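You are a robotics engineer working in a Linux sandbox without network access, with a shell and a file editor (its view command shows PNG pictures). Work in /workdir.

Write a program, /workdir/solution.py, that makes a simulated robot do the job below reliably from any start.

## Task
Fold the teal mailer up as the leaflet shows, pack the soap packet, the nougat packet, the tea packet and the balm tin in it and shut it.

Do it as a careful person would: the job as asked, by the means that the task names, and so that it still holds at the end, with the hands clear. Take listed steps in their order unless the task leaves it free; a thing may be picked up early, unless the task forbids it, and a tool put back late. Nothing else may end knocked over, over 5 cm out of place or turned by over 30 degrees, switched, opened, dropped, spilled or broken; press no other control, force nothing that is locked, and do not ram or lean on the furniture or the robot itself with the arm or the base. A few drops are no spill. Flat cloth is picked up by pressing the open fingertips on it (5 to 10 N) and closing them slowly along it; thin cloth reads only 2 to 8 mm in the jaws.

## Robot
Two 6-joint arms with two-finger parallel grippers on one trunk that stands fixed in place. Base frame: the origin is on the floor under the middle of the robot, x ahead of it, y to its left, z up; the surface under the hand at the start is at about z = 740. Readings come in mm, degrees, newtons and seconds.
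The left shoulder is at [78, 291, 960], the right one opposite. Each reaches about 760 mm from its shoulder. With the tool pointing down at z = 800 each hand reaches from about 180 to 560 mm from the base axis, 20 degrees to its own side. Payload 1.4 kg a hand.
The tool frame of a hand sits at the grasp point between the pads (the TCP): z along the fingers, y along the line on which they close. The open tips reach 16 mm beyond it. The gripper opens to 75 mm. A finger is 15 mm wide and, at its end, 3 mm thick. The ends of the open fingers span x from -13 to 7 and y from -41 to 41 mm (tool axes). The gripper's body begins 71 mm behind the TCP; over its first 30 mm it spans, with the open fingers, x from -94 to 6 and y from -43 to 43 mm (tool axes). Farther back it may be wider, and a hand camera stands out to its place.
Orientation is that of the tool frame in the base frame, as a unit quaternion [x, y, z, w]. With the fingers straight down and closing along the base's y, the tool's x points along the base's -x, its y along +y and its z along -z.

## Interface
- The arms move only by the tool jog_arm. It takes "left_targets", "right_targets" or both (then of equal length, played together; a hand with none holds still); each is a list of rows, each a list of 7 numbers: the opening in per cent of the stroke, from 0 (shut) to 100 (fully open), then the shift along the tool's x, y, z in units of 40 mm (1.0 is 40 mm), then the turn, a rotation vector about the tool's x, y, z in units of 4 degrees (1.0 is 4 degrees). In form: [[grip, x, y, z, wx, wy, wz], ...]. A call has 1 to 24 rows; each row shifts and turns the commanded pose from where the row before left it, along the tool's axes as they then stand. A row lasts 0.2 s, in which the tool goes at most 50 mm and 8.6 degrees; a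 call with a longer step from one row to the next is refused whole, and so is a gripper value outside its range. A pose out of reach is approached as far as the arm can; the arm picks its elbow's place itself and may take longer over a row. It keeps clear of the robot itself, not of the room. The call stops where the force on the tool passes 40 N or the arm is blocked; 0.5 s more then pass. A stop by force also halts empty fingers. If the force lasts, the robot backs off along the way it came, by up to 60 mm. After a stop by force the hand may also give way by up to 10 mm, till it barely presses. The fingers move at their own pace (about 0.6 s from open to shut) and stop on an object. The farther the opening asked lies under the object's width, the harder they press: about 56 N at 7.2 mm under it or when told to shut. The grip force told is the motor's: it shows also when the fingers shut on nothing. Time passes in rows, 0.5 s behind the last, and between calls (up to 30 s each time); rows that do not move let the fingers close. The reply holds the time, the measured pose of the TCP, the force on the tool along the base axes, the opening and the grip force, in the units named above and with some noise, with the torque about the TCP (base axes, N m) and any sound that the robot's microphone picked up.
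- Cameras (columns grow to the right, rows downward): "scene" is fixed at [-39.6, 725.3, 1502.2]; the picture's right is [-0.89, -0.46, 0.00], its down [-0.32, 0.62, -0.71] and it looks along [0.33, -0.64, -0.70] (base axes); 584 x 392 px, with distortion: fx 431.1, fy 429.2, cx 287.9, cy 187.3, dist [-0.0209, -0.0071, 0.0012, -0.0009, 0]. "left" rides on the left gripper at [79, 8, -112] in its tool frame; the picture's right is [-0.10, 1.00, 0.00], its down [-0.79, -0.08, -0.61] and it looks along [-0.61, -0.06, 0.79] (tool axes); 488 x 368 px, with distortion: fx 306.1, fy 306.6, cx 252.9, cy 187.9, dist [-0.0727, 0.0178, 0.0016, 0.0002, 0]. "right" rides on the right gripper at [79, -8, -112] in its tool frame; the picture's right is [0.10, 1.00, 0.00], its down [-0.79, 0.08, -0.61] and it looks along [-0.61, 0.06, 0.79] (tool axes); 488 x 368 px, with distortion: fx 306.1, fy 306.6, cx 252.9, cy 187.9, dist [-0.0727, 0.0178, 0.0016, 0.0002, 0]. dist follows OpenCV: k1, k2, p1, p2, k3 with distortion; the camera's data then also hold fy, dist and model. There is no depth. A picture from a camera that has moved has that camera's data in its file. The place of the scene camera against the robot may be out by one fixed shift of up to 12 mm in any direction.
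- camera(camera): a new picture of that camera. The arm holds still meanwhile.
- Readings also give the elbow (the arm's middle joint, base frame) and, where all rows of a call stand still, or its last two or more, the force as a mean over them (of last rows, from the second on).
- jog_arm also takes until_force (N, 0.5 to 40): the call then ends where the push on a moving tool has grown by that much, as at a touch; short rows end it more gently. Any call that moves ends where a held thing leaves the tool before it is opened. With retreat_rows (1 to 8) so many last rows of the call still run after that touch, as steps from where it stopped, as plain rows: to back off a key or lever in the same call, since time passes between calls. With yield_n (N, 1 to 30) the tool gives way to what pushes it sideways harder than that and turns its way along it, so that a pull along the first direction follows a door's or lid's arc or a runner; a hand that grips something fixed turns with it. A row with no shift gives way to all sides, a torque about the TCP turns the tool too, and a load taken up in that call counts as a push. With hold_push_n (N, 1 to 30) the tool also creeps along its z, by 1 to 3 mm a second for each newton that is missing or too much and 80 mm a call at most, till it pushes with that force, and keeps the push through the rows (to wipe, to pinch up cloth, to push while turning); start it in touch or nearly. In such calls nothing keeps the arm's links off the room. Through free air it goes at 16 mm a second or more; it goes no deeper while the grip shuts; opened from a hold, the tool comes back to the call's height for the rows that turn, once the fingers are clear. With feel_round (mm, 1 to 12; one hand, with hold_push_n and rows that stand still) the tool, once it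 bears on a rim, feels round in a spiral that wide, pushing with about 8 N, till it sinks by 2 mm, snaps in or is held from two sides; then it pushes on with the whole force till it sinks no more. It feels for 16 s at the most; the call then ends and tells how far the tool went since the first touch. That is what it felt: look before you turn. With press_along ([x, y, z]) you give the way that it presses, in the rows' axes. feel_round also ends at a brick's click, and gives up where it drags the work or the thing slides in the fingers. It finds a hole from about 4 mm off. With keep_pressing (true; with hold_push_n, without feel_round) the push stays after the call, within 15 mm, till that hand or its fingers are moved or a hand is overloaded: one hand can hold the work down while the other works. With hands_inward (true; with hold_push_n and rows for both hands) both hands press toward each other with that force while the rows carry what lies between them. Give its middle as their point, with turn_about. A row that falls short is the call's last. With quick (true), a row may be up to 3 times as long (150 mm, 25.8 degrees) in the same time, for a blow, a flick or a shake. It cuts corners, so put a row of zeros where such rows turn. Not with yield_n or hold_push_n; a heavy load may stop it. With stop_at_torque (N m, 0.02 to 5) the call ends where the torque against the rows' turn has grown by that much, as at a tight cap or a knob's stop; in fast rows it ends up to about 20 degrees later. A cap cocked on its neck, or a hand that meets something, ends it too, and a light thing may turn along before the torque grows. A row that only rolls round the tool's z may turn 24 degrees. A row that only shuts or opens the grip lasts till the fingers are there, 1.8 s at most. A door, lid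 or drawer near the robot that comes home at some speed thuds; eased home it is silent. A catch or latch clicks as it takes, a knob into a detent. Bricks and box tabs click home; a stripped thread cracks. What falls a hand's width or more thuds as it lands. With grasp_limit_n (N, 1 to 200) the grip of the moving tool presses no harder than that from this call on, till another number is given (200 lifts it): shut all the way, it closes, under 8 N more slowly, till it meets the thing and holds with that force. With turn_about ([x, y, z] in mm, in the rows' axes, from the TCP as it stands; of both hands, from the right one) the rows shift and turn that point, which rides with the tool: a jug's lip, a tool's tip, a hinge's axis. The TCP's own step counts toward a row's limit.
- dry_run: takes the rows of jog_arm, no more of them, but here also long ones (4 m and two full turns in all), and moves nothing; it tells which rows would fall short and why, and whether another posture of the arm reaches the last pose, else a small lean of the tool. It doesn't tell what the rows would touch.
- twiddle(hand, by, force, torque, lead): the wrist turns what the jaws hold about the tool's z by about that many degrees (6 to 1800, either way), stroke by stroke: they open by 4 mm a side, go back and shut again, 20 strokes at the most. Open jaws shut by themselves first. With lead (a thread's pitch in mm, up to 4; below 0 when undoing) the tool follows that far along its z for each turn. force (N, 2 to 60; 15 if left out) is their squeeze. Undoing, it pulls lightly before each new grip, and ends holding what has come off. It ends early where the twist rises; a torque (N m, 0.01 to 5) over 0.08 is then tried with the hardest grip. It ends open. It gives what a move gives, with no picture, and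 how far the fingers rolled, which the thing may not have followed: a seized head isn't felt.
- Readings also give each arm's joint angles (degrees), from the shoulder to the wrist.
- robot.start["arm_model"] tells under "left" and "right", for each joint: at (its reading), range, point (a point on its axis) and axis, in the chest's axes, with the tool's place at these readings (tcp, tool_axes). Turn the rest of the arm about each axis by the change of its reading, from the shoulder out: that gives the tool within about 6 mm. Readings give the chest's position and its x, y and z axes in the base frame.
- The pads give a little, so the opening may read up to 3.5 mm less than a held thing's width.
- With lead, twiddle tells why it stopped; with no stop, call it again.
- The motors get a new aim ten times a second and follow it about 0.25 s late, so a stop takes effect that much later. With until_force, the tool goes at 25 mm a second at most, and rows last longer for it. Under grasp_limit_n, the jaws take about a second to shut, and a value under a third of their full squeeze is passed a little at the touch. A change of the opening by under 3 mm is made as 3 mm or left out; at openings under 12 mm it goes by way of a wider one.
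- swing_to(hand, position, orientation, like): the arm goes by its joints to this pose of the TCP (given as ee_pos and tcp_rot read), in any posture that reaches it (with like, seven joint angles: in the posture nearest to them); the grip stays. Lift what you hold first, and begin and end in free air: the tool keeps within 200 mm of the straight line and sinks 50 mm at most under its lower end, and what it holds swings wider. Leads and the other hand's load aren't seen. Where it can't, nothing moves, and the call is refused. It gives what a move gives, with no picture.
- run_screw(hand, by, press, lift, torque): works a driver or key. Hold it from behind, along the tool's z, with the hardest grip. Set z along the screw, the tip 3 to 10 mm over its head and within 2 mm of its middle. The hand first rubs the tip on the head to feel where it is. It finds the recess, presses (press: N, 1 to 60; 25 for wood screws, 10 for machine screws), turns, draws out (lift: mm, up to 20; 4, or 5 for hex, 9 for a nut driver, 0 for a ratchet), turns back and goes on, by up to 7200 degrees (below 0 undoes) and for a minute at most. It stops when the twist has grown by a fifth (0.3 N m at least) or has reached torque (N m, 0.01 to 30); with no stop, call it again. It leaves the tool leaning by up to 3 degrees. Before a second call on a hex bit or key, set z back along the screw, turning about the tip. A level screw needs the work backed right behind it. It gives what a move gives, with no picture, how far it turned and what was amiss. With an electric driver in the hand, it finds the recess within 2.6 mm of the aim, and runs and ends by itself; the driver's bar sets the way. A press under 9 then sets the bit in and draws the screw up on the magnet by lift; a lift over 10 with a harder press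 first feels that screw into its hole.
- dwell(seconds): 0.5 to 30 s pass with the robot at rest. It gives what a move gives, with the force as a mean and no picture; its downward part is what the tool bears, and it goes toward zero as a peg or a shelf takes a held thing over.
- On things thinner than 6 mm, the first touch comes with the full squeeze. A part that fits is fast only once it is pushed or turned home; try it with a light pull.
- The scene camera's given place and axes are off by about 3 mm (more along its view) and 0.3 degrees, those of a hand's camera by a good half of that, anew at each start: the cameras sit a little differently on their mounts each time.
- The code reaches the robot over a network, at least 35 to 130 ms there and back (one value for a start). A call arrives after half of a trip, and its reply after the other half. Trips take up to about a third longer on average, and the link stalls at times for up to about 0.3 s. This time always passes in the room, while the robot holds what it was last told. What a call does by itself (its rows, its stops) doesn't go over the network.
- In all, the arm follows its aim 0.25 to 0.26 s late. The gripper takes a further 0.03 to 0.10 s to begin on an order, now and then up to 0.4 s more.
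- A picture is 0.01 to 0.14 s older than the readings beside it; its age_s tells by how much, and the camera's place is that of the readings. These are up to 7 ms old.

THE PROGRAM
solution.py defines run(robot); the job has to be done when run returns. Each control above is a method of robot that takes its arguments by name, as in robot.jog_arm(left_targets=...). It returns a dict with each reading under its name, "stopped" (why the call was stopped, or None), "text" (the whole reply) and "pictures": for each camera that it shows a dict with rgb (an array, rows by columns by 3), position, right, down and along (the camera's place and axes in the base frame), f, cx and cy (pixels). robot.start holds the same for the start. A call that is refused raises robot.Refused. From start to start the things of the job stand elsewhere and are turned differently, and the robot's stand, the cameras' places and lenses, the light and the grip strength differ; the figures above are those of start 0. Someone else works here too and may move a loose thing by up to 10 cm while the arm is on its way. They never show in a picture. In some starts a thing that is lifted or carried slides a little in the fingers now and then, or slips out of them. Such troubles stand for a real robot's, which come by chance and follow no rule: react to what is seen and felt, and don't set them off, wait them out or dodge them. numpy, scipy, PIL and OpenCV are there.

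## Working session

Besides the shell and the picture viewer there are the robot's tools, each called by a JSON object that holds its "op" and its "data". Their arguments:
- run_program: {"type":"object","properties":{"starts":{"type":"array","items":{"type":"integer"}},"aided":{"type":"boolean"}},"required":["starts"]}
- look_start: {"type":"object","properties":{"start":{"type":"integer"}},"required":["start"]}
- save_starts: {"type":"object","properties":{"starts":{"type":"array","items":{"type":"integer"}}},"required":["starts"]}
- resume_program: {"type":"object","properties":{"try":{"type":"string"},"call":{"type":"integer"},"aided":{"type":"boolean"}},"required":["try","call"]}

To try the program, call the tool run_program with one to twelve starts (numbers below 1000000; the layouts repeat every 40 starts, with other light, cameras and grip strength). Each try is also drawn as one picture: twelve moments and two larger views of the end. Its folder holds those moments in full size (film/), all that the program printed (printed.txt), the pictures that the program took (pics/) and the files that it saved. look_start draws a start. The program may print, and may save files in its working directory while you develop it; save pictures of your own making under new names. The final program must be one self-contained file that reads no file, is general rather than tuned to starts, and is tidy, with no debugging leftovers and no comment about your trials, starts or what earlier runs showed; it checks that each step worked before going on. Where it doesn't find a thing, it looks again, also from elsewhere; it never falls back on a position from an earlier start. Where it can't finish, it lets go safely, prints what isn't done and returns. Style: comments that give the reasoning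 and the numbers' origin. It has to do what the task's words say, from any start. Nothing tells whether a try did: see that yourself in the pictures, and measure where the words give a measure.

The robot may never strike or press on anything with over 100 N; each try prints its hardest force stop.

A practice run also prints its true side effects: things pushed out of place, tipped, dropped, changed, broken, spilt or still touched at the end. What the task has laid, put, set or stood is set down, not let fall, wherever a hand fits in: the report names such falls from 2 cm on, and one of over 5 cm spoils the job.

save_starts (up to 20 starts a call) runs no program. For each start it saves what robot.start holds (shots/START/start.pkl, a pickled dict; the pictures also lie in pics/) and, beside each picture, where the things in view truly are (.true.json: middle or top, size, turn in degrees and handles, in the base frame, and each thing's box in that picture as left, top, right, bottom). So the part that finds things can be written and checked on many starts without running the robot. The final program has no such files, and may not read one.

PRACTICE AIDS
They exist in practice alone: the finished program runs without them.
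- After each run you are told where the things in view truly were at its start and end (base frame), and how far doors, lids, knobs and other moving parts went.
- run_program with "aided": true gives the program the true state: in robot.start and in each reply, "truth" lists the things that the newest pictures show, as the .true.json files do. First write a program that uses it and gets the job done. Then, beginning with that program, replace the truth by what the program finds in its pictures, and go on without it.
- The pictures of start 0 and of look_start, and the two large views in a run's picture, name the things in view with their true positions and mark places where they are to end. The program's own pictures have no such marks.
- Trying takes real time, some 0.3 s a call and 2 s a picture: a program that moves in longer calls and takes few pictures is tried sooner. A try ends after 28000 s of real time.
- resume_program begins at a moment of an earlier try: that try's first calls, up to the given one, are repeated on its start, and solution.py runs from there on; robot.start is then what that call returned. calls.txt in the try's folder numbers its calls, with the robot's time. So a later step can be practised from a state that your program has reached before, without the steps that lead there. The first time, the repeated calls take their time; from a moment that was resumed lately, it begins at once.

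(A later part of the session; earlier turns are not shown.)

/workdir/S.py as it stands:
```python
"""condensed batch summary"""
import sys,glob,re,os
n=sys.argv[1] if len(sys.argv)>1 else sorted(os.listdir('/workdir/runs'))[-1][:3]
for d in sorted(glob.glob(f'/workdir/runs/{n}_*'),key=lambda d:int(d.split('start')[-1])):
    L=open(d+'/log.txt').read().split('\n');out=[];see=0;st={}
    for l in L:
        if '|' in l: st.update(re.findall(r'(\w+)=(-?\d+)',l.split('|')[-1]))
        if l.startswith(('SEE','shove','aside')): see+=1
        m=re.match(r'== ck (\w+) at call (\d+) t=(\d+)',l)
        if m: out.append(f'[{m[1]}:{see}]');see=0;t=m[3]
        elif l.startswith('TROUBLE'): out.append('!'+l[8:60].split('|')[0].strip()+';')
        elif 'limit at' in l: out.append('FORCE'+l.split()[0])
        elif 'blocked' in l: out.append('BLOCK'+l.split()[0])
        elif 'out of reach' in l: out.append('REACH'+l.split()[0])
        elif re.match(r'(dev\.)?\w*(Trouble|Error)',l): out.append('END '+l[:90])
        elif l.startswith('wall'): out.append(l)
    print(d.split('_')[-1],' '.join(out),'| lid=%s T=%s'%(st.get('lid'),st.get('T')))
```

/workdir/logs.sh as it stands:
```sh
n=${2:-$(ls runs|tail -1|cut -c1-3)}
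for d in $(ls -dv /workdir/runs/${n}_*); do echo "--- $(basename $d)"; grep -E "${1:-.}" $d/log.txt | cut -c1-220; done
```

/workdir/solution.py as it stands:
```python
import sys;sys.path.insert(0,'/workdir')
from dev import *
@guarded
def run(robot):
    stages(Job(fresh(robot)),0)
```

{"op": "run_program", "data": {"starts": [0,1,2,3,4,5,6,10], "aided": true}}

```text
start 0: the program ran to its end; ended at 555 s after 348 calls; force stops 3, the hardest at 44 N; side effects: none; picture: runs/094_start0/film.png
truly, at the start (base frame, mm): teal mailer middle [308.0, 36.0, 741.0], turned -134.0 degrees; soap packet middle [346.0, 397.0, 751.0], turned -120.0 degrees; teal mailer inside top [311.0, 33.0, 743.0], turned -134.0 degrees; nougat packet middle [340.0, 476.0, 750.0], turned -24.0 degrees; tea packet middle [282.0, -228.0, 751.0], turned -160.0 degrees; teal mailer right back ear middle [286.0, -109.0, 741.0], turned to 0.0 degrees (shut 90.0, open 0.0); teal mailer right lid wing middle [357.0, -160.0, 741.0], turned to 0.0 degrees (shut 90.0, open 0.0); teal mailer back wall middle [370.0, -24.0, 741.0], turned to -0.0 degrees (shut 90.0, open 0.0); teal mailer lid middle [431.0, -82.0, 741.0], turned to -0.0 degrees (shut 90.0, open 0.0); teal mailer right outer wall middle [220.0, -57.0, 741.0], turned to -0.0 degrees (shut 90.0, open 0.0); teal mailer right wall top middle [198.0, -80.0, 741.0], turned to 0.0 degrees (shut 90.0, open 0.0); teal mailer tuck flap middle [489.0, -137.0, 741.0], turned to -0.0 degrees (shut 90.0, open 0.0); teal mailer left front ear middle [330.0, 180.0, 741.0], turned to -0.0 degrees (shut 90.0, open 0.0); teal mailer front wall middle [247.0, 94.0, 741.0], turned to 0.0 degrees (shut 90.0, open 0.0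); teal mailer left back ear middle [452.0, 64.0, 741.0], turned to 0.0 degrees (shut 90.0, open 0.0); teal mailer left lid wing middle [506.0, -4.0, 741.0], turned to 0.0 degrees (shut 90.0, open 0.0)
truly, at the end (base frame, mm): teal mailer middle [344.0, 20.0, 741.0], turned -174.0 degrees; soap packet middle [453.0, 466.0, 751.0], turned -66.0 degrees; teal mailer inside top [345.0, 16.0, 743.0], turned -174.0 degrees; nougat packet middle [340.0, 476.0, 750.0], turned -24.0 degrees; tea packet middle [509.0, -465.0, 751.0], turned -111.0 degrees; balm tin middle [388.0, -466.0, 751.0], turned 85.0 degrees; teal mailer front wall middle [336.0, 97.0, 761.0], turned to 42.7 degrees (shut 90.0, open 0.0); teal mailer right lid wing middle [256.0, -162.0, 742.0], turned to 0.0 degrees (shut 90.0, open 0.0); teal mailer lid middle [363.0, -149.0, 742.0], turned to -0.0 degrees (shut 90.0, open 0.0); teal mailer tuck flap middle [372.0, -228.0, 742.0], turned to 0.0 degrees (shut 90.0, open 0.0); teal mailer right front ear middle [217.0, 83.0, 760.0], turned to -0.0 degrees (shut 90.0, open 0.0); teal mailer back wall middle [354.0, -65.0, 742.0], turned to 0.0 degrees (shut 90.0, open 0.0); teal mailer right back ear middle [235.0, -77.0, 742.0], turned to 0.1 degrees (shut 90.0, open 0.0); teal mailer left front ear middle [455.0, 109.0, 760.0], turned to 0.0 degrees (shut 90.0, open 0.0); teal mailer left lid wing middle [471.0, -137.0, 742.0], turned to 1.3 degrees (shut 90.0, open 0.0); teal mailer right outer wall middle [218.0, 5.0, 742.0], turned to 0.2 degrees (shut 90.0, open 0.0)
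truly, parts that move: teal mailer right back ear turns from 90 (shut) to 0 (open) degrees: 0 at the start, 0 to 0.1 on the way, 0.1 at the end; teal mailer right lid wing turns from 90 (shut) to 0 (open) degrees: 0 at the start, 0 to 0 on the way, 0 at the end; teal mailer back wall turns from 90 (shut) to 0 (open) degrees: -0 at the start, -0 to 1.4 on the way, 0 at the end; teal mailer lid turns from 90 (shut) to 0 (open) degrees: -0 at the start, -0 to 0.2 on the way, -0 at the end; teal mailer right outer wall turns from 90 (shut) to 0 (open) degrees: -0 at the start, -0.2 to 0.3 on the way, 0.2 at the end; teal mailer right wall top turns from 90 (shut) to 0 (open) degrees: 0 at the start, 0 to 0 on the way, -0 at the end; teal mailer tuck flap turns from 90 (shut) to 0 (open) degrees: -0 at the start, -0 to -0 on the way, 0 at the end; teal mailer left front ear turns from 90 (shut) to 0 (open) degrees: -0 at the start, -0 to -0 on the way, 0 at the end

start 1: the program ran to its end; ended at 1456 s after 900 calls; force stops 0; side effects: none; picture: runs/094_start1/film.png
truly, at the start (base frame, mm): teal mailer middle [455.0, -31.0, 741.0], turned -176.0 degrees; soap packet middle [672.0, 163.0, 751.0], turned 48.0 degrees; teal mailer inside top [455.0, -35.0, 743.0], turned -176.0 degrees; nougat packet middle [485.0, 163.0, 750.0], turned 162.0 degrees; tea packet middle [357.0, -493.0, 751.0], turned -107.0 degrees; balm tin middle [510.0, -445.0, 751.0], turned -77.0 degrees; teal mailer right lid wing middle [358.0, -207.0, 741.0], turned to 0.0 degrees (shut 90.0, open 0.0); teal mailer right back ear middle [341.0, -122.0, 741.0], turned to 0.0 degrees (shut 90.0, open 0.0); teal mailer lid middle [466.0, -200.0, 741.0], turned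 to -0.0 degrees (shut 90.0, open 0.0); teal mailer tuck flap middle [470.0, -280.0, 741.0], turned to -0.0 degrees (shut 90.0, open 0.0); teal mailer back wall middle [460.0, -116.0, 741.0], turned to -0.0 degrees (shut 90.0, open 0.0); teal mailer right outer wall middle [328.0, -39.0, 741.0], turned to -0.0 degrees (shut 90.0, open 0.0); teal mailer right wall top middle [296.0, -41.0, 741.0], turned to -0.0 degrees (shut 90.0, open 0.0); teal mailer right inner wall middle [264.0, -42.0, 741.0], turned to -0.0 degrees (shut 90.0, open 0.0); teal mailer left lid wing middle [574.0, -194.0, 741.0], turned to 0.0 degrees (shut 90.0, open 0.0); teal mailer right front ear middle [330.0, 46.0, 741.0], turned to -0.0 degrees (shut 90.0, open 0.0)
truly, at the end (base frame, mm): teal mailer middle [444.0, 10.0, 741.0], turned -91.0 degrees; soap packet middle [493.0, 476.0, 751.0], turned 111.0 degrees; teal mailer inside top [448.0, 10.0, 743.0], turned -91.0 degrees; nougat packet middle [363.0, 471.0, 750.0], turned -151.0 degrees; tea packet middle [357.0, -493.0, 751.0], turned -107.0 degrees; balm tin middle [510.0, -445.0, 751.0], turned -77.0 degrees; teal mailer right inner wall middle [442.0, -98.0, 804.0], turned to 73.4 degrees (shut 90.0, open 0.0); teal mailer right wall top middle [441.0, -124.0, 791.0], turned to 34.2 degrees (shut 90.0, open 0.0); teal mailer left front ear middle [410.0, 112.0, 771.0], turned to 76.3 degrees (shut 90.0, open 0.0); teal mailer right lid wing middle [514.0, -99.0, 854.0], turned to 0.2 degrees (shut 90.0, open 0.0); teal mailer right front ear middle [407.0, -87.0, 771.0], turned to 82.6 degrees (shut 90.0, open 0.0); teal mailer left lid wing middle [517.0, 117.0, 854.0], turned to 0.1 degrees (shut 90.0, open 0.0); teal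 mailer left inner wall middle [447.0, 197.0, 768.0], turned to 18.3 degrees (shut 90.0, open 0.0); teal mailer right outer wall middle [442.0, -106.0, 764.0], turned to 51.6 degrees (shut 90.0, open 0.0); teal mailer left wall top middle [446.0, 169.0, 753.0], turned to -0.8 degrees (shut 90.0, open 0.0); teal mailer tuck flap middle [521.0, 9.0, 933.0], turned to 12.6 degrees (shut 90.0, open 0.0)
truly, parts that move: teal mailer right lid wing turns from 90 (shut) to 0 (open) degrees: 0 at the start, 0 to 0.3 on the way, 0.2 at the end; teal mailer right back ear turns from 90 (shut) to 0 (open) degrees: 0 at the start, -18.3 to 131.9 on the way, 84.7 at the end; teal mailer lid turns from 90 (shut) to 0 (open) degrees: -0 at the start, -1.3 to 8.8 on the way, -0.5 at the end; teal mailer tuck flap turns from 90 (shut) to 0 (open) degrees: -0 at the start, -0 to 49.1 on the way, 12.6 at the end; teal mailer back wall turns from 90 (shut) to 0 (open) degrees: -0 at the start, -0 to 142.8 on the way, 82.4 at the end; teal mailer right outer wall turns from 90 (shut) to 0 (open) degrees: -0 at the start, -0.1 to 90.7 on the way, 51.6 at the end; teal mailer right wall top turns from 90 (shut) to 0 (open) degrees: -0 at the start, -0 to 60.4 on the way, 34.2 at the end; teal mailer right inner wall turns from 90 (shut) to 0 (open) degrees: -0 at the start, -0 to 129.5 on the way, 73.4 at the end

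start 2: the program ran to its end; ended at 517 s after 327 calls; force stops 0; side effects: none; picture: runs/094_start2/film.png
truly, at the start (base frame, mm): teal mailer middle [465.0, -70.0, 741.0], turned -57.0 degrees; soap packet middle [334.0, 243.0, 751.0], turned -74.0 degrees; teal mailer inside top [468.0, -68.0, 743.0], turned -57.0 degrees; nougat packet middle [462.0, 351.0, 750.0], turned 20.0 degrees; tea packet middle [510.0, -453.0, 751.0], turned -39.0 degrees; balm tin middle [419.0, -382.0, 751.0], turned -88.0 degrees; teal mailer left inner wall middle [360.0, 90.0, 741.0], turned to 0.0 degrees (shut 90.0, open 0.0); teal mailer left wall top middle [377.0, 64.0, 741.0], turned to 0.0 degrees (shut 90.0, open 0.0); teal mailer left outer wall middle [395.0, 37.0, 741.0], turned to -0.0 degrees (shut 90.0, open 0.0); teal mailer left front ear middle [329.0, -16.0, 741.0], turned to -0.0 degrees (shut 90.0, open 0.0); teal mailer front wall middle [394.0, -117.0, 741.0], turned to 0.0 degrees (shut 90.0, open 0.0); teal mailer right front ear middle [460.0, -216.0, 741.0], turned to -0.0 degrees (shut 90.0, open 0.0); teal mailer left back ear middle [470.0, 76.0, 741.0], turned to 0.0 degrees (shut 90.0, open 0.0); teal mailer right outer wall middle [535.0, -177.0, 741.0], turned to -0.0 degrees (shut 90.0, open 0.0); teal mailer left lid wing middle [548.0, 114.0, 741.0], turned to 0.0 degrees (shut 90.0, open 0.0); teal mailer right wall top middle [553.0, -204.0, 741.0], turned to 0.0 degrees (shut 90.0, open 0.0)
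truly, at the end (base frame, mm): teal mailer middle [384.0, -106.0, 742.0], turned -7.0 degrees; soap packet middle [495.0, 454.0, 751.0], turned -70.0 degrees; teal mailer inside top [384.0, -102.0, 743.0], turned -7.0 degrees; nougat packet middle [391.0, 461.0, 750.0], turned 27.0 degrees; tea packet middle [510.0, -453.0, 751.0], turned -39.0 degrees; balm tin middle [367.0, -478.0, 751.0], turned -87.0 degrees; teal mailer left front ear middle [255.0, -167.0, 761.0], turned to -0.0 degrees (shut 90.0, open 0.0); teal mailer front wall middle [374.0, -182.0, 762.0], turned to 45.6 degrees (shut 90.0, open 0.0); teal mailer left lid wing middle [298.0, 76.0, 742.0], turned to 0.0 degrees (shut 90.0, open 0.0); teal mailer tuck flap middle [415.0, 141.0, 742.0], turned to 0.0 degrees (shut 90.0, open 0.0); teal mailer left outer wall middle [257.0, -90.0, 741.0], turned to -0.0 degrees (shut 90.0, open 0.0); teal mailer left wall top middle [225.0, -86.0, 741.0], turned to -0.0 degrees (shut 90.0, open 0.0); teal mailer lid middle [405.0, 62.0, 742.0], turned to -0.0 degrees (shut 90.0, open 0.0); teal mailer left inner wall middle [194.0, -82.0, 741.0], turned to -0.0 degrees (shut 90.0, open 0.0); teal mailer right front ear middle [493.0, -197.0, 761.0], turned to 0.0 degrees (shut 90.0, open 0.0); teal mailer left back ear middle [276.0, -8.0, 742.0], turned to 0.0 degrees (shut 90.0, open 0.0)
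truly, parts that move: teal mailer left inner wall turns from 90 (shut) to 0 (open) degrees: 0 at the start, 0 to 0 on the way, -0 at the end; teal mailer left wall top turns from 90 (shut) to 0 (open) degrees: 0 at the start, 0 to 0 on the way, -0 at the end; teal mailer left outer wall turns from 90 (shut) to 0 (open) degrees: -0 at the start, -0.1 to -0 on the way, -0 at the end; teal mailer left front ear turns from 90 (shut) to 0 (open) degrees: -0 at the start, -0 to -0 on the way, -0 at the end; teal mailer front wall turns from 90 (shut) to 0 (open) degrees: 0 at the start, -0.1 to 88 on the way, 45.6 at the end; teal mailer right front ear turns from 90 (shut) to 0 (open) degrees: -0 at the start, -0 to -0 on the way, 0 at the end; teal mailer left back ear turns from 90 (shut) to 0 (open) degrees: 0 at the start, 0 to 0 on the way, 0 at the end; teal mailer right outer wall turns from 90 (shut) to 0 (open) degrees: -0 at the start, -0 to 0.2 on the way, 0.1 at the end

start 3: the program ran to its end; ended at 1716 s after 1023 calls; force stops 1, the hardest at 40 N; side effects: none; picture: runs/094_start3/film.png
truly, at the start (base frame, mm): teal mailer middle [314.0, 166.0, 741.0], turned -51.0 degrees; soap packet middle [204.0, 453.0, 751.0], turned -92.0 degrees; teal mailer inside top [317.0, 168.0, 743.0], turned -51.0 degrees; nougat packet middle [289.0, 451.0, 750.0], turned 81.0 degrees; tea packet middle [377.0, -189.0, 751.0], turned 7.0 degrees; balm tin middle [417.0, -291.0, 751.0], turned 146.0 degrees; teal mailer right front ear middle [325.0, 20.0, 741.0], turned to -0.0 degrees (shut 90.0, open 0.0); teal mailer front wall middle [248.0, 112.0, 741.0], turned to 0.0 degrees (shut 90.0, open 0.0); teal mailer right outer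 wall middle [395.0, 67.0, 741.0], turned to -0.0 degrees (shut 90.0, open 0.0); teal mailer right wall top middle [415.0, 42.0, 741.0], turned to 0.0 degrees (shut 90.0, open 0.0); teal mailer right inner wall middle [435.0, 17.0, 741.0], turned to 0.0 degrees (shut 90.0, open 0.0); teal mailer left back ear middle [303.0, 312.0, 741.0], turned to 0.0 degrees (shut 90.0, open 0.0); teal mailer left outer wall middle [233.0, 265.0, 741.0], turned to -0.0 degrees (shut 90.0, open 0.0); teal mailer left wall top middle [213.0, 290.0, 741.0], turned to 0.0 degrees (shut 90.0, open 0.0); teal mailer back wall middle [380.0, 220.0, 741.0], turned to -0.0 degrees (shut 90.0, open 0.0); teal mailer left inner wall middle [193.0, 314.0, 741.0], turned to 0.0 degrees (shut 90.0, open 0.0)
truly, at the end (base frame, mm): teal mailer middle [426.0, -18.0, 741.0], turned -101.0 degrees; soap packet middle [396.0, 466.0, 751.0], turned -63.0 degrees; teal mailer inside top [430.0, -19.0, 743.0], turned -101.0 degrees; nougat packet middle [289.0, 451.0, 750.0], turned 81.0 degrees; tea packet middle [494.0, -473.0, 751.0], turned 67.0 degrees; balm tin middle [375.0, -472.0, 751.0], turned 147.0 degrees; teal mailer right inner wall middle [405.0, -125.0, 804.0], turned to 77.1 degrees (shut 90.0, open 0.0); teal mailer right lid wing middle [481.0, -140.0, 853.0], turned to 0.2 degrees (shut 90.0, open 0.0); teal mailer right wall top middle [399.0, -151.0, 790.0], turned to 29.9 degrees (shut 90.0, open 0.0); teal mailer right front ear middle [373.0, -108.0, 771.0], turned to 82.5 degrees (shut 90.0, open 0.0); teal mailer tuck flap middle [513.0, -36.0, 932.0], turned to 11.2 degrees (shut 90.0, open 0.0); teal mailer right outer wall middle [403.0, -133.0, 764.0], turned to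 51.5 degrees (shut 90.0, open 0.0); teal mailer left front ear middle [412.0, 90.0, 771.0], turned to 70.6 degrees (shut 90.0, open 0.0); teal mailer right back ear middle [443.0, -124.0, 773.0], turned to 78.4 degrees (shut 90.0, open 0.0); teal mailer left inner wall middle [463.0, 165.0, 768.0], turned to 18.4 degrees (shut 90.0, open 0.0); teal mailer left lid wing middle [524.0, 72.0, 853.0], turned to 0.0 degrees (shut 90.0, open 0.0)
truly, parts that move: teal mailer right front ear turns from 90 (shut) to 0 (open) degrees: -0 at the start, -18.5 to 136 on the way, 82.5 at the end; teal mailer front wall turns from 90 (shut) to 0 (open) degrees: 0 at the start, -0.1 to 143.1 on the way, 84.6 at the end; teal mailer right outer wall turns from 90 (shut) to 0 (open) degrees: -0 at the start, -0.1 to 90.8 on the way, 51.5 at the end; teal mailer right wall top turns from 90 (shut) to 0 (open) degrees: 0 at the start, 0 to 60.5 on the way, 29.9 at the end; teal mailer right inner wall turns from 90 (shut) to 0 (open) degrees: 0 at the start, 0 to 137.9 on the way, 77.1 at the end; teal mailer left back ear turns from 90 (shut) to 0 (open) degrees: 0 at the start, -1 to 134.5 on the way, 61.2 at the end; teal mailer left outer wall turns from 90 (shut) to 0 (open) degrees: -0 at the start, -0.1 to 82.6 on the way, 11 at the end; teal mailer left wall top turns from 90 (shut) to 0 (open) degrees: 0 at the start, -0.9 to 8.6 on the way, -0 at the end

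start 4: the program ran to its end; ended at 1024 s after 647 calls; force stops 0; side effects: none; picture: runs/094_start4/film.png
truly, at the start (base frame, mm): teal mailer middle [462.0, -21.0, 741.0], turned -52.0 degrees; soap packet middle [653.0, 287.0, 751.0], turned 80.0 degrees; teal mailer inside top [466.0, -18.0, 743.0], turned -52.0 degrees; nougat packet middle [416.0, 253.0, 750.0], turned -124.0 degrees; tea packet middle [339.0, -196.0, 751.0], turned 57.0 degrees; balm tin middle [375.0, -375.0, 751.0], turned -1.0 degrees; teal mailer left inner wall middle [345.0, 131.0, 741.0], turned to 0.0 degrees (shut 90.0, open 0.0); teal mailer left wall top middle [365.0, 106.0, 741.0], turned to 0.0 degrees (shut 90.0, open 0.0); teal mailer left outer wall middle [385.0, 80.0, 741.0], turned to -0.0 degrees (shut 90.0, open 0.0); teal mailer front wall middle [395.0, -73.0, 741.0], turned to 0.0 degrees (shut 90.0, open 0.0); teal mailer right front ear middle [469.0, -167.0, 741.0], turned to -0.0 degrees (shut 90.0, open 0.0); teal mailer left back ear middle [456.0, 126.0, 741.0], turned to 0.0 degrees (shut 90.0, open 0.0); teal mailer left front ear middle [323.0, 23.0, 741.0], turned to -0.0 degrees (shut 90.0, open 0.0); teal mailer left lid wing middle [531.0, 169.0, 741.0], turned to 0.0 degrees (shut 90.0, open 0.0); teal mailer right outer wall middle [540.0, -122.0, 741.0], turned to -0.0 degrees (shut 90.0, open 0.0); teal mailer right wall top middle [560.0, -147.0, 741.0], turned to 0.0 degrees (shut 90.0, open 0.0)
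truly, at the end (base frame, mm): teal mailer middle [450.0, 6.0, 741.0], turned -91.0 degrees; soap packet middle [387.0, 471.0, 751.0], turned 116.0 degrees; teal mailer inside top [454.0, 6.0, 743.0], turned -91.0 degrees; balm tin middle [385.0, -464.0, 751.0], turned 0.0 degrees; teal mailer right inner wall middle [448.0, -158.0, 805.0], turned to 22.7 degrees (shut 90.0, open 0.0); teal mailer left front ear middle [390.0, 126.0, 769.0], turned to 14.8 degrees (shut 90.0, open 0.0); teal mailer right front ear middle [404.0, -94.0, 776.0], turned to 77.4 degrees (shut 90.0, open 0.0); teal mailer right wall top middle [448.0, -141.0, 778.0], turned to 1.4 degrees (shut 90.0, open 0.0); teal mailer left inner wall middle [452.0, 195.0, 753.0], turned to 24.3 degrees (shut 90.0, open 0.0); teal mailer right outer wall middle [448.0, -116.0, 759.0], turned to 36.9 degrees (shut 90.0, open 0.0); teal mailer left lid wing middle [545.0, 113.0, 849.0], turned to 0.1 degrees (shut 90.0, open 0.0); teal mailer right lid wing middle [543.0, -103.0, 849.0], turned to 0.3 degrees (shut 90.0, open 0.0); teal mailer left wall top middle [451.0, 166.0, 742.0], turned to -1.2 degrees (shut 90.0, open 0.0); teal mailer left outer wall middle [451.0, 134.0, 742.0], turned to 0.1 degrees (shut 90.0, open 0.0); teal mailer left back ear middle [494.0, 107.0, 776.0], turned to 75.2 degrees (shut 90.0, open 0.0); teal mailer front wall middle [382.0, 7.0, 768.0], turned to 67.4 degrees (shut 90.0, open 0.0)
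truly, parts that move: teal mailer left inner wall turns from 90 (shut) to 0 (open) degrees: 0 at the start, 0 to 48.8 on the way, 24.3 at the end; teal mailer left wall top turns from 90 (shut) to 0 (open) degrees: 0 at the start, -1.4 to 1.1 on the way, -1.2 at the end; teal mailer left outer wall turns from 90 (shut) to 0 (open) degrees: -0 at the start, -0.1 to 0.5 on the way, 0.1 at the end; teal mailer front wall turns from 90 (shut) to 0 (open) degrees: 0 at the start, 0 to 141.5 on the way, 67.4 at the end; teal mailer right front ear turns from 90 (shut) to 0 (open) degrees: -0 at the start, -13.9 to 133.8 on the way, 77.4 at the end; teal mailer left back ear turns from 90 (shut) to 0 (open) degrees: 0 at the start, -1.1 to 130.3 on the way, 75.2 at the end; teal mailer left front ear turns from 90 (shut) to 0 (open) degrees: -0 at the start, -13.9 to 28.5 on the way, 14.8 at the end; teal mailer left lid wing turns from 90 (shut) to 0 (open) degrees: 0 at the start, 0 to 0.1 on the way, 0.1 at the end

start 5: the program ran to its end; ended at 1611 s after 980 calls; force stops 1, the hardest at 47 N; side effects: none; picture: runs/094_start5/film.png
truly, at the start (base frame, mm): teal mailer middle [451.0, 113.0, 741.0], turned -127.0 degrees; soap packet middle [363.0, 427.0, 751.0], turned 158.0 degrees; teal mailer inside top [454.0, 110.0, 743.0], turned -127.0 degrees; nougat packet middle [375.0, 316.0, 750.0], turned -169.0 degrees; tea packet middle [433.0, -187.0, 751.0], turned -136.0 degrees; balm tin middle [568.0, -321.0, 751.0], turned 52.0 degrees; teal mailer front wall middle [383.0, 164.0, 741.0], turned to 0.0 degrees (shut 90.0, open 0.0); teal mailer right inner wall middle [335.0, -40.0, 741.0], turned to 0.0 degrees (shut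 90.0, open 0.0); teal mailer right wall top middle [355.0, -15.0, 741.0], turned to 0.0 degrees (shut 90.0, open 0.0); teal mailer right outer wall middle [374.0, 11.0, 741.0], turned to -0.0 degrees (shut 90.0, open 0.0); teal mailer left front ear middle [456.0, 259.0, 741.0], turned to -0.0 degrees (shut 90.0, open 0.0); teal mailer right front ear middle [312.0, 68.0, 741.0], turned to -0.0 degrees (shut 90.0, open 0.0); teal mailer right back ear middle [446.0, -34.0, 741.0], turned to 0.0 degrees (shut 90.0, open 0.0); teal mailer left outer wall middle [528.0, 214.0, 741.0], turned to -0.0 degrees (shut 90.0, open 0.0); teal mailer left wall top middle [547.0, 240.0, 741.0], turned to 0.0 degrees (shut 90.0, open 0.0); teal mailer back wall middle [519.0, 61.0, 741.0], turned to -0.0 degrees (shut 90.0, open 0.0)
truly, at the end (base frame, mm): teal mailer left wall top middle [479.0, 102.0, 800.0], turned to 89.0 degrees (shut 90.0, open 0.0); teal mailer right wall top middle [464.0, -88.0, 799.0], turned to 93.6 degrees (shut 90.0, open 0.0); teal mailer left lid wing middle [477.0, 89.0, 779.0], turned to 102.1 degrees (shut 90.0, open 0.0); teal mailer left outer wall middle [479.0, 105.0, 771.0], turned to 89.5 degrees (shut 90.0, open 0.0); teal mailer left inner wall middle [479.0, 98.0, 771.0], turned to 90.3 degrees (shut 90.0, open 0.0); teal mailer right outer wall middle [463.0, -92.0, 771.0], turned to 89.5 degrees (shut 90.0, open 0.0); teal mailer right lid wing middle [464.0, -75.0, 779.0], turned to 102.6 degrees (shut 90.0, open 0.0); teal mailer right inner wall middle [464.0, -84.0, 771.0], turned to 85.7 degrees (shut 90.0, open 0.0); teal mailer tuck flap middle [417.0, 11.0, 774.0], turned to 90.6 degrees (shut 90.0, open 0.0); teal mailer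 front wall middle [415.0, 11.0, 770.0], turned to 89.2 degrees (shut 90.0, open 0.0); teal mailer lid middle [472.0, 7.0, 799.0], turned to 89.0 degrees (shut 90.0, open 0.0); teal mailer back wall middle [527.0, 2.0, 771.0], turned to 91.2 degrees (shut 90.0, open 0.0)
truly, parts that move: teal mailer front wall turns from 90 (shut) to 0 (open) degrees: 0 at the start, 0 to 146.2 on the way, 89.2 at the end; teal mailer right inner wall turns from 90 (shut) to 0 (open) degrees: 0 at the start, 0 to 107.9 on the way, 85.7 at the end; teal mailer right wall top turns from 90 (shut) to 0 (open) degrees: 0 at the start, 0 to 95 on the way, 93.6 at the end; teal mailer right outer wall turns from 90 (shut) to 0 (open) degrees: -0 at the start, -0 to 90.7 on the way, 89.5 at the end; teal mailer left front ear turns from 90 (shut) to 0 (open) degrees: -0 at the start, -27.5 to 148.8 on the way, 89.5 at the end; teal mailer right front ear turns from 90 (shut) to 0 (open) degrees: -0 at the start, -27.5 to 140.3 on the way, 89.5 at the end; teal mailer right back ear turns from 90 (shut) to 0 (open) degrees: 0 at the start, -5.5 to 130.4 on the way, 89.5 at the end; teal mailer left outer wall turns from 90 (shut) to 0 (open) degrees: -0 at the start, -0.1 to 90.6 on the way, 89.5 at the end

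start 6: the program ran to its end; ended at 761 s after 384 calls; force stops 0; side effects: none; picture: runs/094_start6/film.png
truly, at the start (base frame, mm): teal mailer middle [422.0, -94.0, 741.0], turned 67.0 degrees; soap packet middle [245.0, 244.0, 751.0], turned -50.0 degrees; teal mailer inside top [418.0, -92.0, 743.0], turned 67.0 degrees; nougat packet middle [361.0, 147.0, 750.0], turned 171.0 degrees; tea packet middle [600.0, -247.0, 751.0], turned -100.0 degrees; balm tin middle [218.0, -227.0, 751.0], turned -167.0 degrees; teal mailer right lid wing middle [309.0, 73.0, 741.0], turned to 0.0 degrees (shut 90.0, open 0.0); teal mailer left outer wall middle [371.0, -211.0, 741.0], turned to -0.0 degrees (shut 90.0, open 0.0); teal mailer left back ear middle [297.0, -170.0, 741.0], turned to 0.0 degrees (shut 90.0, open 0.0); teal mailer left wall top middle [358.0, -241.0, 741.0], turned to 0.0 degrees (shut 90.0, open 0.0); teal mailer right back ear middle [392.0, 50.0, 741.0], turned to 0.0 degrees (shut 90.0, open 0.0); teal mailer left inner wall middle [345.0, -270.0, 741.0], turned to 0.0 degrees (shut 90.0, open 0.0); teal mailer back wall middle [343.0, -60.0, 741.0], turned to -0.0 degrees (shut 90.0, open 0.0); teal mailer left front ear middle [451.0, -237.0, 741.0], turned to -0.0 degrees (shut 90.0, open 0.0); teal mailer lid middle [266.0, -26.0, 741.0], turned to -0.0 degrees (shut 90.0, open 0.0); teal mailer left lid wing middle [222.0, -125.0, 741.0], turned to 0.0 degrees (shut 90.0, open 0.0)
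truly, at the end (base frame, mm): teal mailer middle [422.0, -95.0, 742.0], turned 66.0 degrees; soap packet middle [387.0, 459.0, 751.0], turned -62.0 degrees; teal mailer inside top [418.0, -93.0, 743.0], turned 66.0 degrees; nougat packet middle [494.0, 462.0, 750.0], turned -158.0 degrees; tea packet middle [369.0, -487.0, 751.0], turned 61.0 degrees; balm tin middle [484.0, -471.0, 751.0], turned -159.0 degrees; teal mailer left wall top middle [358.0, -241.0, 742.0], turned to 0.0 degrees (shut 90.0, open 0.0); teal mailer left outer wall middle [371.0, -211.0, 742.0], turned to 0.0 degrees (shut 90.0, open 0.0); teal mailer left inner wall middle [345.0, -270.0, 742.0], turned to -0.0 degrees (shut 90.0, open 0.0); teal mailer left back ear middle [297.0, -170.0, 742.0], turned to 0.0 degrees (shut 90.0, open 0.0); teal mailer left front ear middle [451.0, -238.0, 742.0], turned to -0.0 degrees (shut 90.0, open 0.0); teal mailer left lid wing middle [222.0, -125.0, 742.0], turned to 0.0 degrees (shut 90.0, open 0.0); teal mailer right lid wing middle [310.0, 73.0, 742.0], turned to 0.0 degrees (shut 90.0, open 0.0); teal mailer back wall middle [344.0, -60.0, 742.0], turned to 0.0 degrees (shut 90.0, open 0.0); teal mailer right back ear middle [393.0, 49.0, 742.0], turned to 0.0 degrees (shut 90.0, open 0.0); teal mailer front wall middle [500.0, -129.0, 742.0], turned to -0.0 degrees (shut 90.0, open 0.0)
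truly, parts that move: teal mailer right lid wing turns from 90 (shut) to 0 (open) degrees: 0 at the start, 0 to 0 on the way, 0 at the end; teal mailer left outer wall turns from 90 (shut) to 0 (open) degrees: -0 at the start, -0 to -0 on the way, 0 at the end; teal mailer left back ear turns from 90 (shut) to 0 (open) degrees: 0 at the start, 0 to 0 on the way, 0 at the end; teal mailer left wall top turns from 90 (shut) to 0 (open) degrees: 0 at the start, 0 to 0 on the way, 0 at the end; teal mailer right back ear turns from 90 (shut) to 0 (open) degrees: 0 at the start, 0 to 0 on the way, 0 at the end; teal mailer left inner wall turns from 90 (shut) to 0 (open) degrees: 0 at the start, 0 to 0 on the way, -0 at the end; teal mailer back wall turns from 90 (shut) to 0 (open) degrees: -0 at the start, -0 to -0 on the way, 0 at the end; teal mailer left front ear turns from 90 (shut) to 0 (open) degrees: -0 at the start, -0 to -0 on the way, -0 at the end

start 10: the program ran to its end; ended at 275 s after 184 calls; force stops 0; side effects: none; picture: runs/094_start10/film.png
truly, at the start (base frame, mm): teal mailer middle [303.0, -163.0, 741.0], turned -14.0 degrees; soap packet middle [193.0, 130.0, 751.0], turned 75.0 degrees; teal mailer inside top [304.0, -159.0, 743.0], turned -14.0 degrees; nougat packet middle [292.0, 197.0, 750.0], turned 173.0 degrees; tea packet middle [235.0, -547.0, 751.0], turned -50.0 degrees; balm tin middle [463.0, -475.0, 751.0], turned 91.0 degrees; teal mailer back wall middle [324.0, -80.0, 741.0], turned to -0.0 degrees (shut 90.0, open 0.0); teal mailer left back ear middle [207.0, -52.0, 741.0], turned to 0.0 degrees (shut 90.0, open 0.0); teal mailer left lid wing middle [240.0, 29.0, 741.0], turned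 to 0.0 degrees (shut 90.0, open 0.0); teal mailer lid middle [344.0, 2.0, 741.0], turned to -0.0 degrees (shut 90.0, open 0.0); teal mailer left outer wall middle [180.0, -132.0, 741.0], turned to -0.0 degrees (shut 90.0, open 0.0); teal mailer tuck flap middle [364.0, 80.0, 741.0], turned to -0.0 degrees (shut 90.0, open 0.0); teal mailer right lid wing middle [450.0, -24.0, 741.0], turned to 0.0 degrees (shut 90.0, open 0.0); teal mailer right back ear middle [440.0, -110.0, 741.0], turned to 0.0 degrees (shut 90.0, open 0.0); teal mailer left front ear middle [166.0, -215.0, 741.0], turned to -0.0 degrees (shut 90.0, open 0.0); teal mailer front wall middle [282.0, -245.0, 741.0], turned to 0.0 degrees (shut 90.0, open 0.0)
truly, at the end (base frame, mm): teal mailer middle [303.0, -163.0, 741.0], turned -14.0 degrees; soap packet middle [193.0, 130.0, 751.0], turned 75.0 degrees; teal mailer inside top [304.0, -159.0, 743.0], turned -14.0 degrees; nougat packet middle [383.0, 466.0, 750.0], turned -152.0 degrees; tea packet middle [357.0, -471.0, 751.0], turned -121.0 degrees; balm tin middle [463.0, -475.0, 751.0], turned 91.0 degrees; teal mailer left lid wing middle [240.0, 29.0, 741.0], turned to 0.0 degrees (shut 90.0, open 0.0); teal mailer tuck flap middle [364.0, 80.0, 741.0], turned to -0.0 degrees (shut 90.0, open 0.0); teal mailer left back ear middle [207.0, -52.0, 741.0], turned to 0.0 degrees (shut 90.0, open 0.0); teal mailer lid middle [344.0, 2.0, 741.0], turned to -0.0 degrees (shut 90.0, open 0.0); teal mailer front wall middle [282.0, -245.0, 741.0], turned to 0.0 degrees (shut 90.0, open 0.0); teal mailer back wall middle [324.0, -80.0, 741.0], turned to -0.0 degrees (shut 90.0, open 0.0); teal mailer right front ear middle [399.0, -273.0, 741.0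], turned to -0.0 degrees (shut 90.0, open 0.0); teal mailer left inner wall middle [117.0, -116.0, 741.0], turned to -0.0 degrees (shut 90.0, open 0.0); teal mailer left wall top middle [148.0, -124.0, 741.0], turned to -0.0 degrees (shut 90.0, open 0.0); teal mailer left outer wall middle [180.0, -132.0, 741.0], turned to -0.0 degrees (shut 90.0, open 0.0)
truly, parts that move: teal mailer back wall turns from 90 (shut) to 0 (open) degrees: -0 at the start, -0 to -0 on the way, -0 at the end; teal mailer left back ear turns from 90 (shut) to 0 (open) degrees: 0 at the start, 0 to 0 on the way, 0 at the end; teal mailer left lid wing turns from 90 (shut) to 0 (open) degrees: 0 at the start, 0 to 0 on the way, 0 at the end; teal mailer lid turns from 90 (shut) to 0 (open) degrees: -0 at the start, -0 to -0 on the way, -0 at the end; teal mailer left outer wall turns from 90 (shut) to 0 (open) degrees: -0 at the start, -0 to -0 on the way, -0 at the end; teal mailer tuck flap turns from 90 (shut) to 0 (open) degrees: -0 at the start, -0 to -0 on the way, -0 at the end; teal mailer right lid wing turns from 90 (shut) to 0 (open) degrees: 0 at the start, 0 to 0 on the way, 0 at the end; teal mailer right back ear turns from 90 (shut) to 0 (open) degrees: 0 at the start, 0 to 0 on the way, 0 at the end
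```

```bash
cd /workdir; python S.py
```

```text
start0 [1:0] [2:3] [3:3] [4:0] FORCE#232 FORCE#235 FORCE#253 !the left arm can't reach where it has to go; !the left arm can't reach where it has to go; !the left arm can't reach where it has to go; !the left arm can't reach where it has to go; !the left arm can't reach where it has to go; END dev.Trouble: the front flap won't lift off the table wall 431 | lid=None T=None
start1 [1:0] [2:2] [3:2] [4:0] [5:4] [6:1] [7:3] [8:2] [9:2] END dev.Trouble: the side walls won't lock wall 1557 | lid=-1 T=11
start2 [1:0] [2:3] [3:3] [4:0] END dev.Trouble: the front flap won't lift off the table wall 426 | lid=None T=None
start3 [1:0] REACH#69 !the left arm can't reach where it has to go; [2:4] FORCE#189 [3:11] [4:0] [5:4] [6:1] [7:3] [8:2] [9:2] END dev.Trouble: the side walls won't lock wall 1740 | lid=0 T=11
start4 [1:0] [2:4] [3:3] [4:0] [5:4] [6:1] [7:3] [8:3] END dev.Trouble: the left outer won't stay folded wall 920 | lid=-0 T=11
start5 [1:0] [2:3] [3:3] [4:0] !the left arm can't reach where it has to go; !the left arm can't reach where it has to go; FORCE#266 [5:6] [6:1] [7:3] [8:2] [9:2] [10:2] [11:4] [12:2] [13:2] wall 1807 | lid=90 T=90
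start6 [1:0] [2:4] BLOCK#162 BLOCK#177 BLOCK#191 BLOCK#206 BLOCK#221 BLOCK#235 BLOCK#249 BLOCK#263 BLOCK#277 BLOCK#291 BLOCK#305 BLOCK#319 BLOCK#333 BLOCK#347 BLOCK#361 BLOCK#376 END dev.Trouble: the blank won't be pushed into place wall 527 | lid=None T=None
start10 [1:0] !the jaws missed the nougat packet; REACH#130 !an arm was stopped on its way; REACH#140 !an arm was stopped on its way; REACH#150 !an arm was stopped on its way; REACH#160 !an arm was stopped on its way; REACH#170 !an arm was stopped on its way; END dev.Trouble: the soap packet is still in the way wall 204 | lid=None T=None
```

```bash
cd /workdir && ls && wc -l src/*.py dev.py && cat full.sh go.sh L.sh
```

```text
L.sh
S.py
__pycache__
bak
cal0.pkl
cal0.py
cal1.py
cam.py
chk.py
coll.npy
collset.pkl
dev.py
dry.pkl
ev.py
exp.py
exp1.py
fit0.py
fitbody.py
fitcoll.py
fitcoll2.py
full.sh
geo0.py
go.sh
kin.py
last.sh
lay.py
lib.py
logs.sh
mont.py
off.py
pics
rect.py
runs
shots
solution.py
src
start0
steps.py
stiff.py
sv.py
t1.py
t10.py
t11.py
t12.py
t13.py
t14.py
t15.py
t16.py
t17.py
t2.py
t3.py
t4.py
t5.py
t6.py
t7.py
t8.py
t9.py
tr.py
truepose.npy
two.py
v
   120 src/a_geom.py
   320 src/b_arm.py
   112 src/c_view.py
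   133 src/d_blank.py
    91 src/e_model.py
   130 src/ea_table.py
   175 src/f_fold.py
   213 src/g_walls.py
   119 src/h_lid.py
   274 src/i_things.py
   141 src/ia_shove.py
   214 src/j_job.py
   129 dev.py
  2171 total
cat > /workdir/solution.py <<EOT
import sys;sys.path.insert(0,'/workdir')
from dev import *
@guarded
def run(robot):
    stages(Job(fresh(robot)),0${1:+,$1})
EOT
# go.sh run ck [end]  -> writes solution.py that resumes at checkpoint
cat > /workdir/solution.py <<EOT
import sys;sys.path.insert(0,'/workdir')
from dev import *
@guarded
def run(robot):
    stages(resume(robot,'$1','$2'),$2${3:+,$3})
EOT
grep -h "== ck $2 " /workdir/runs/$1*/log.txt
sh /workdir/logs.sh "${1:-.}" $2 | sed 's/ packet//; s/| #[0-9]* *$//; s/| *$//' | grep -vE "^  (see|grip)|^spot|^    \[|^ *off *$|^ *\^|^ *~"
```

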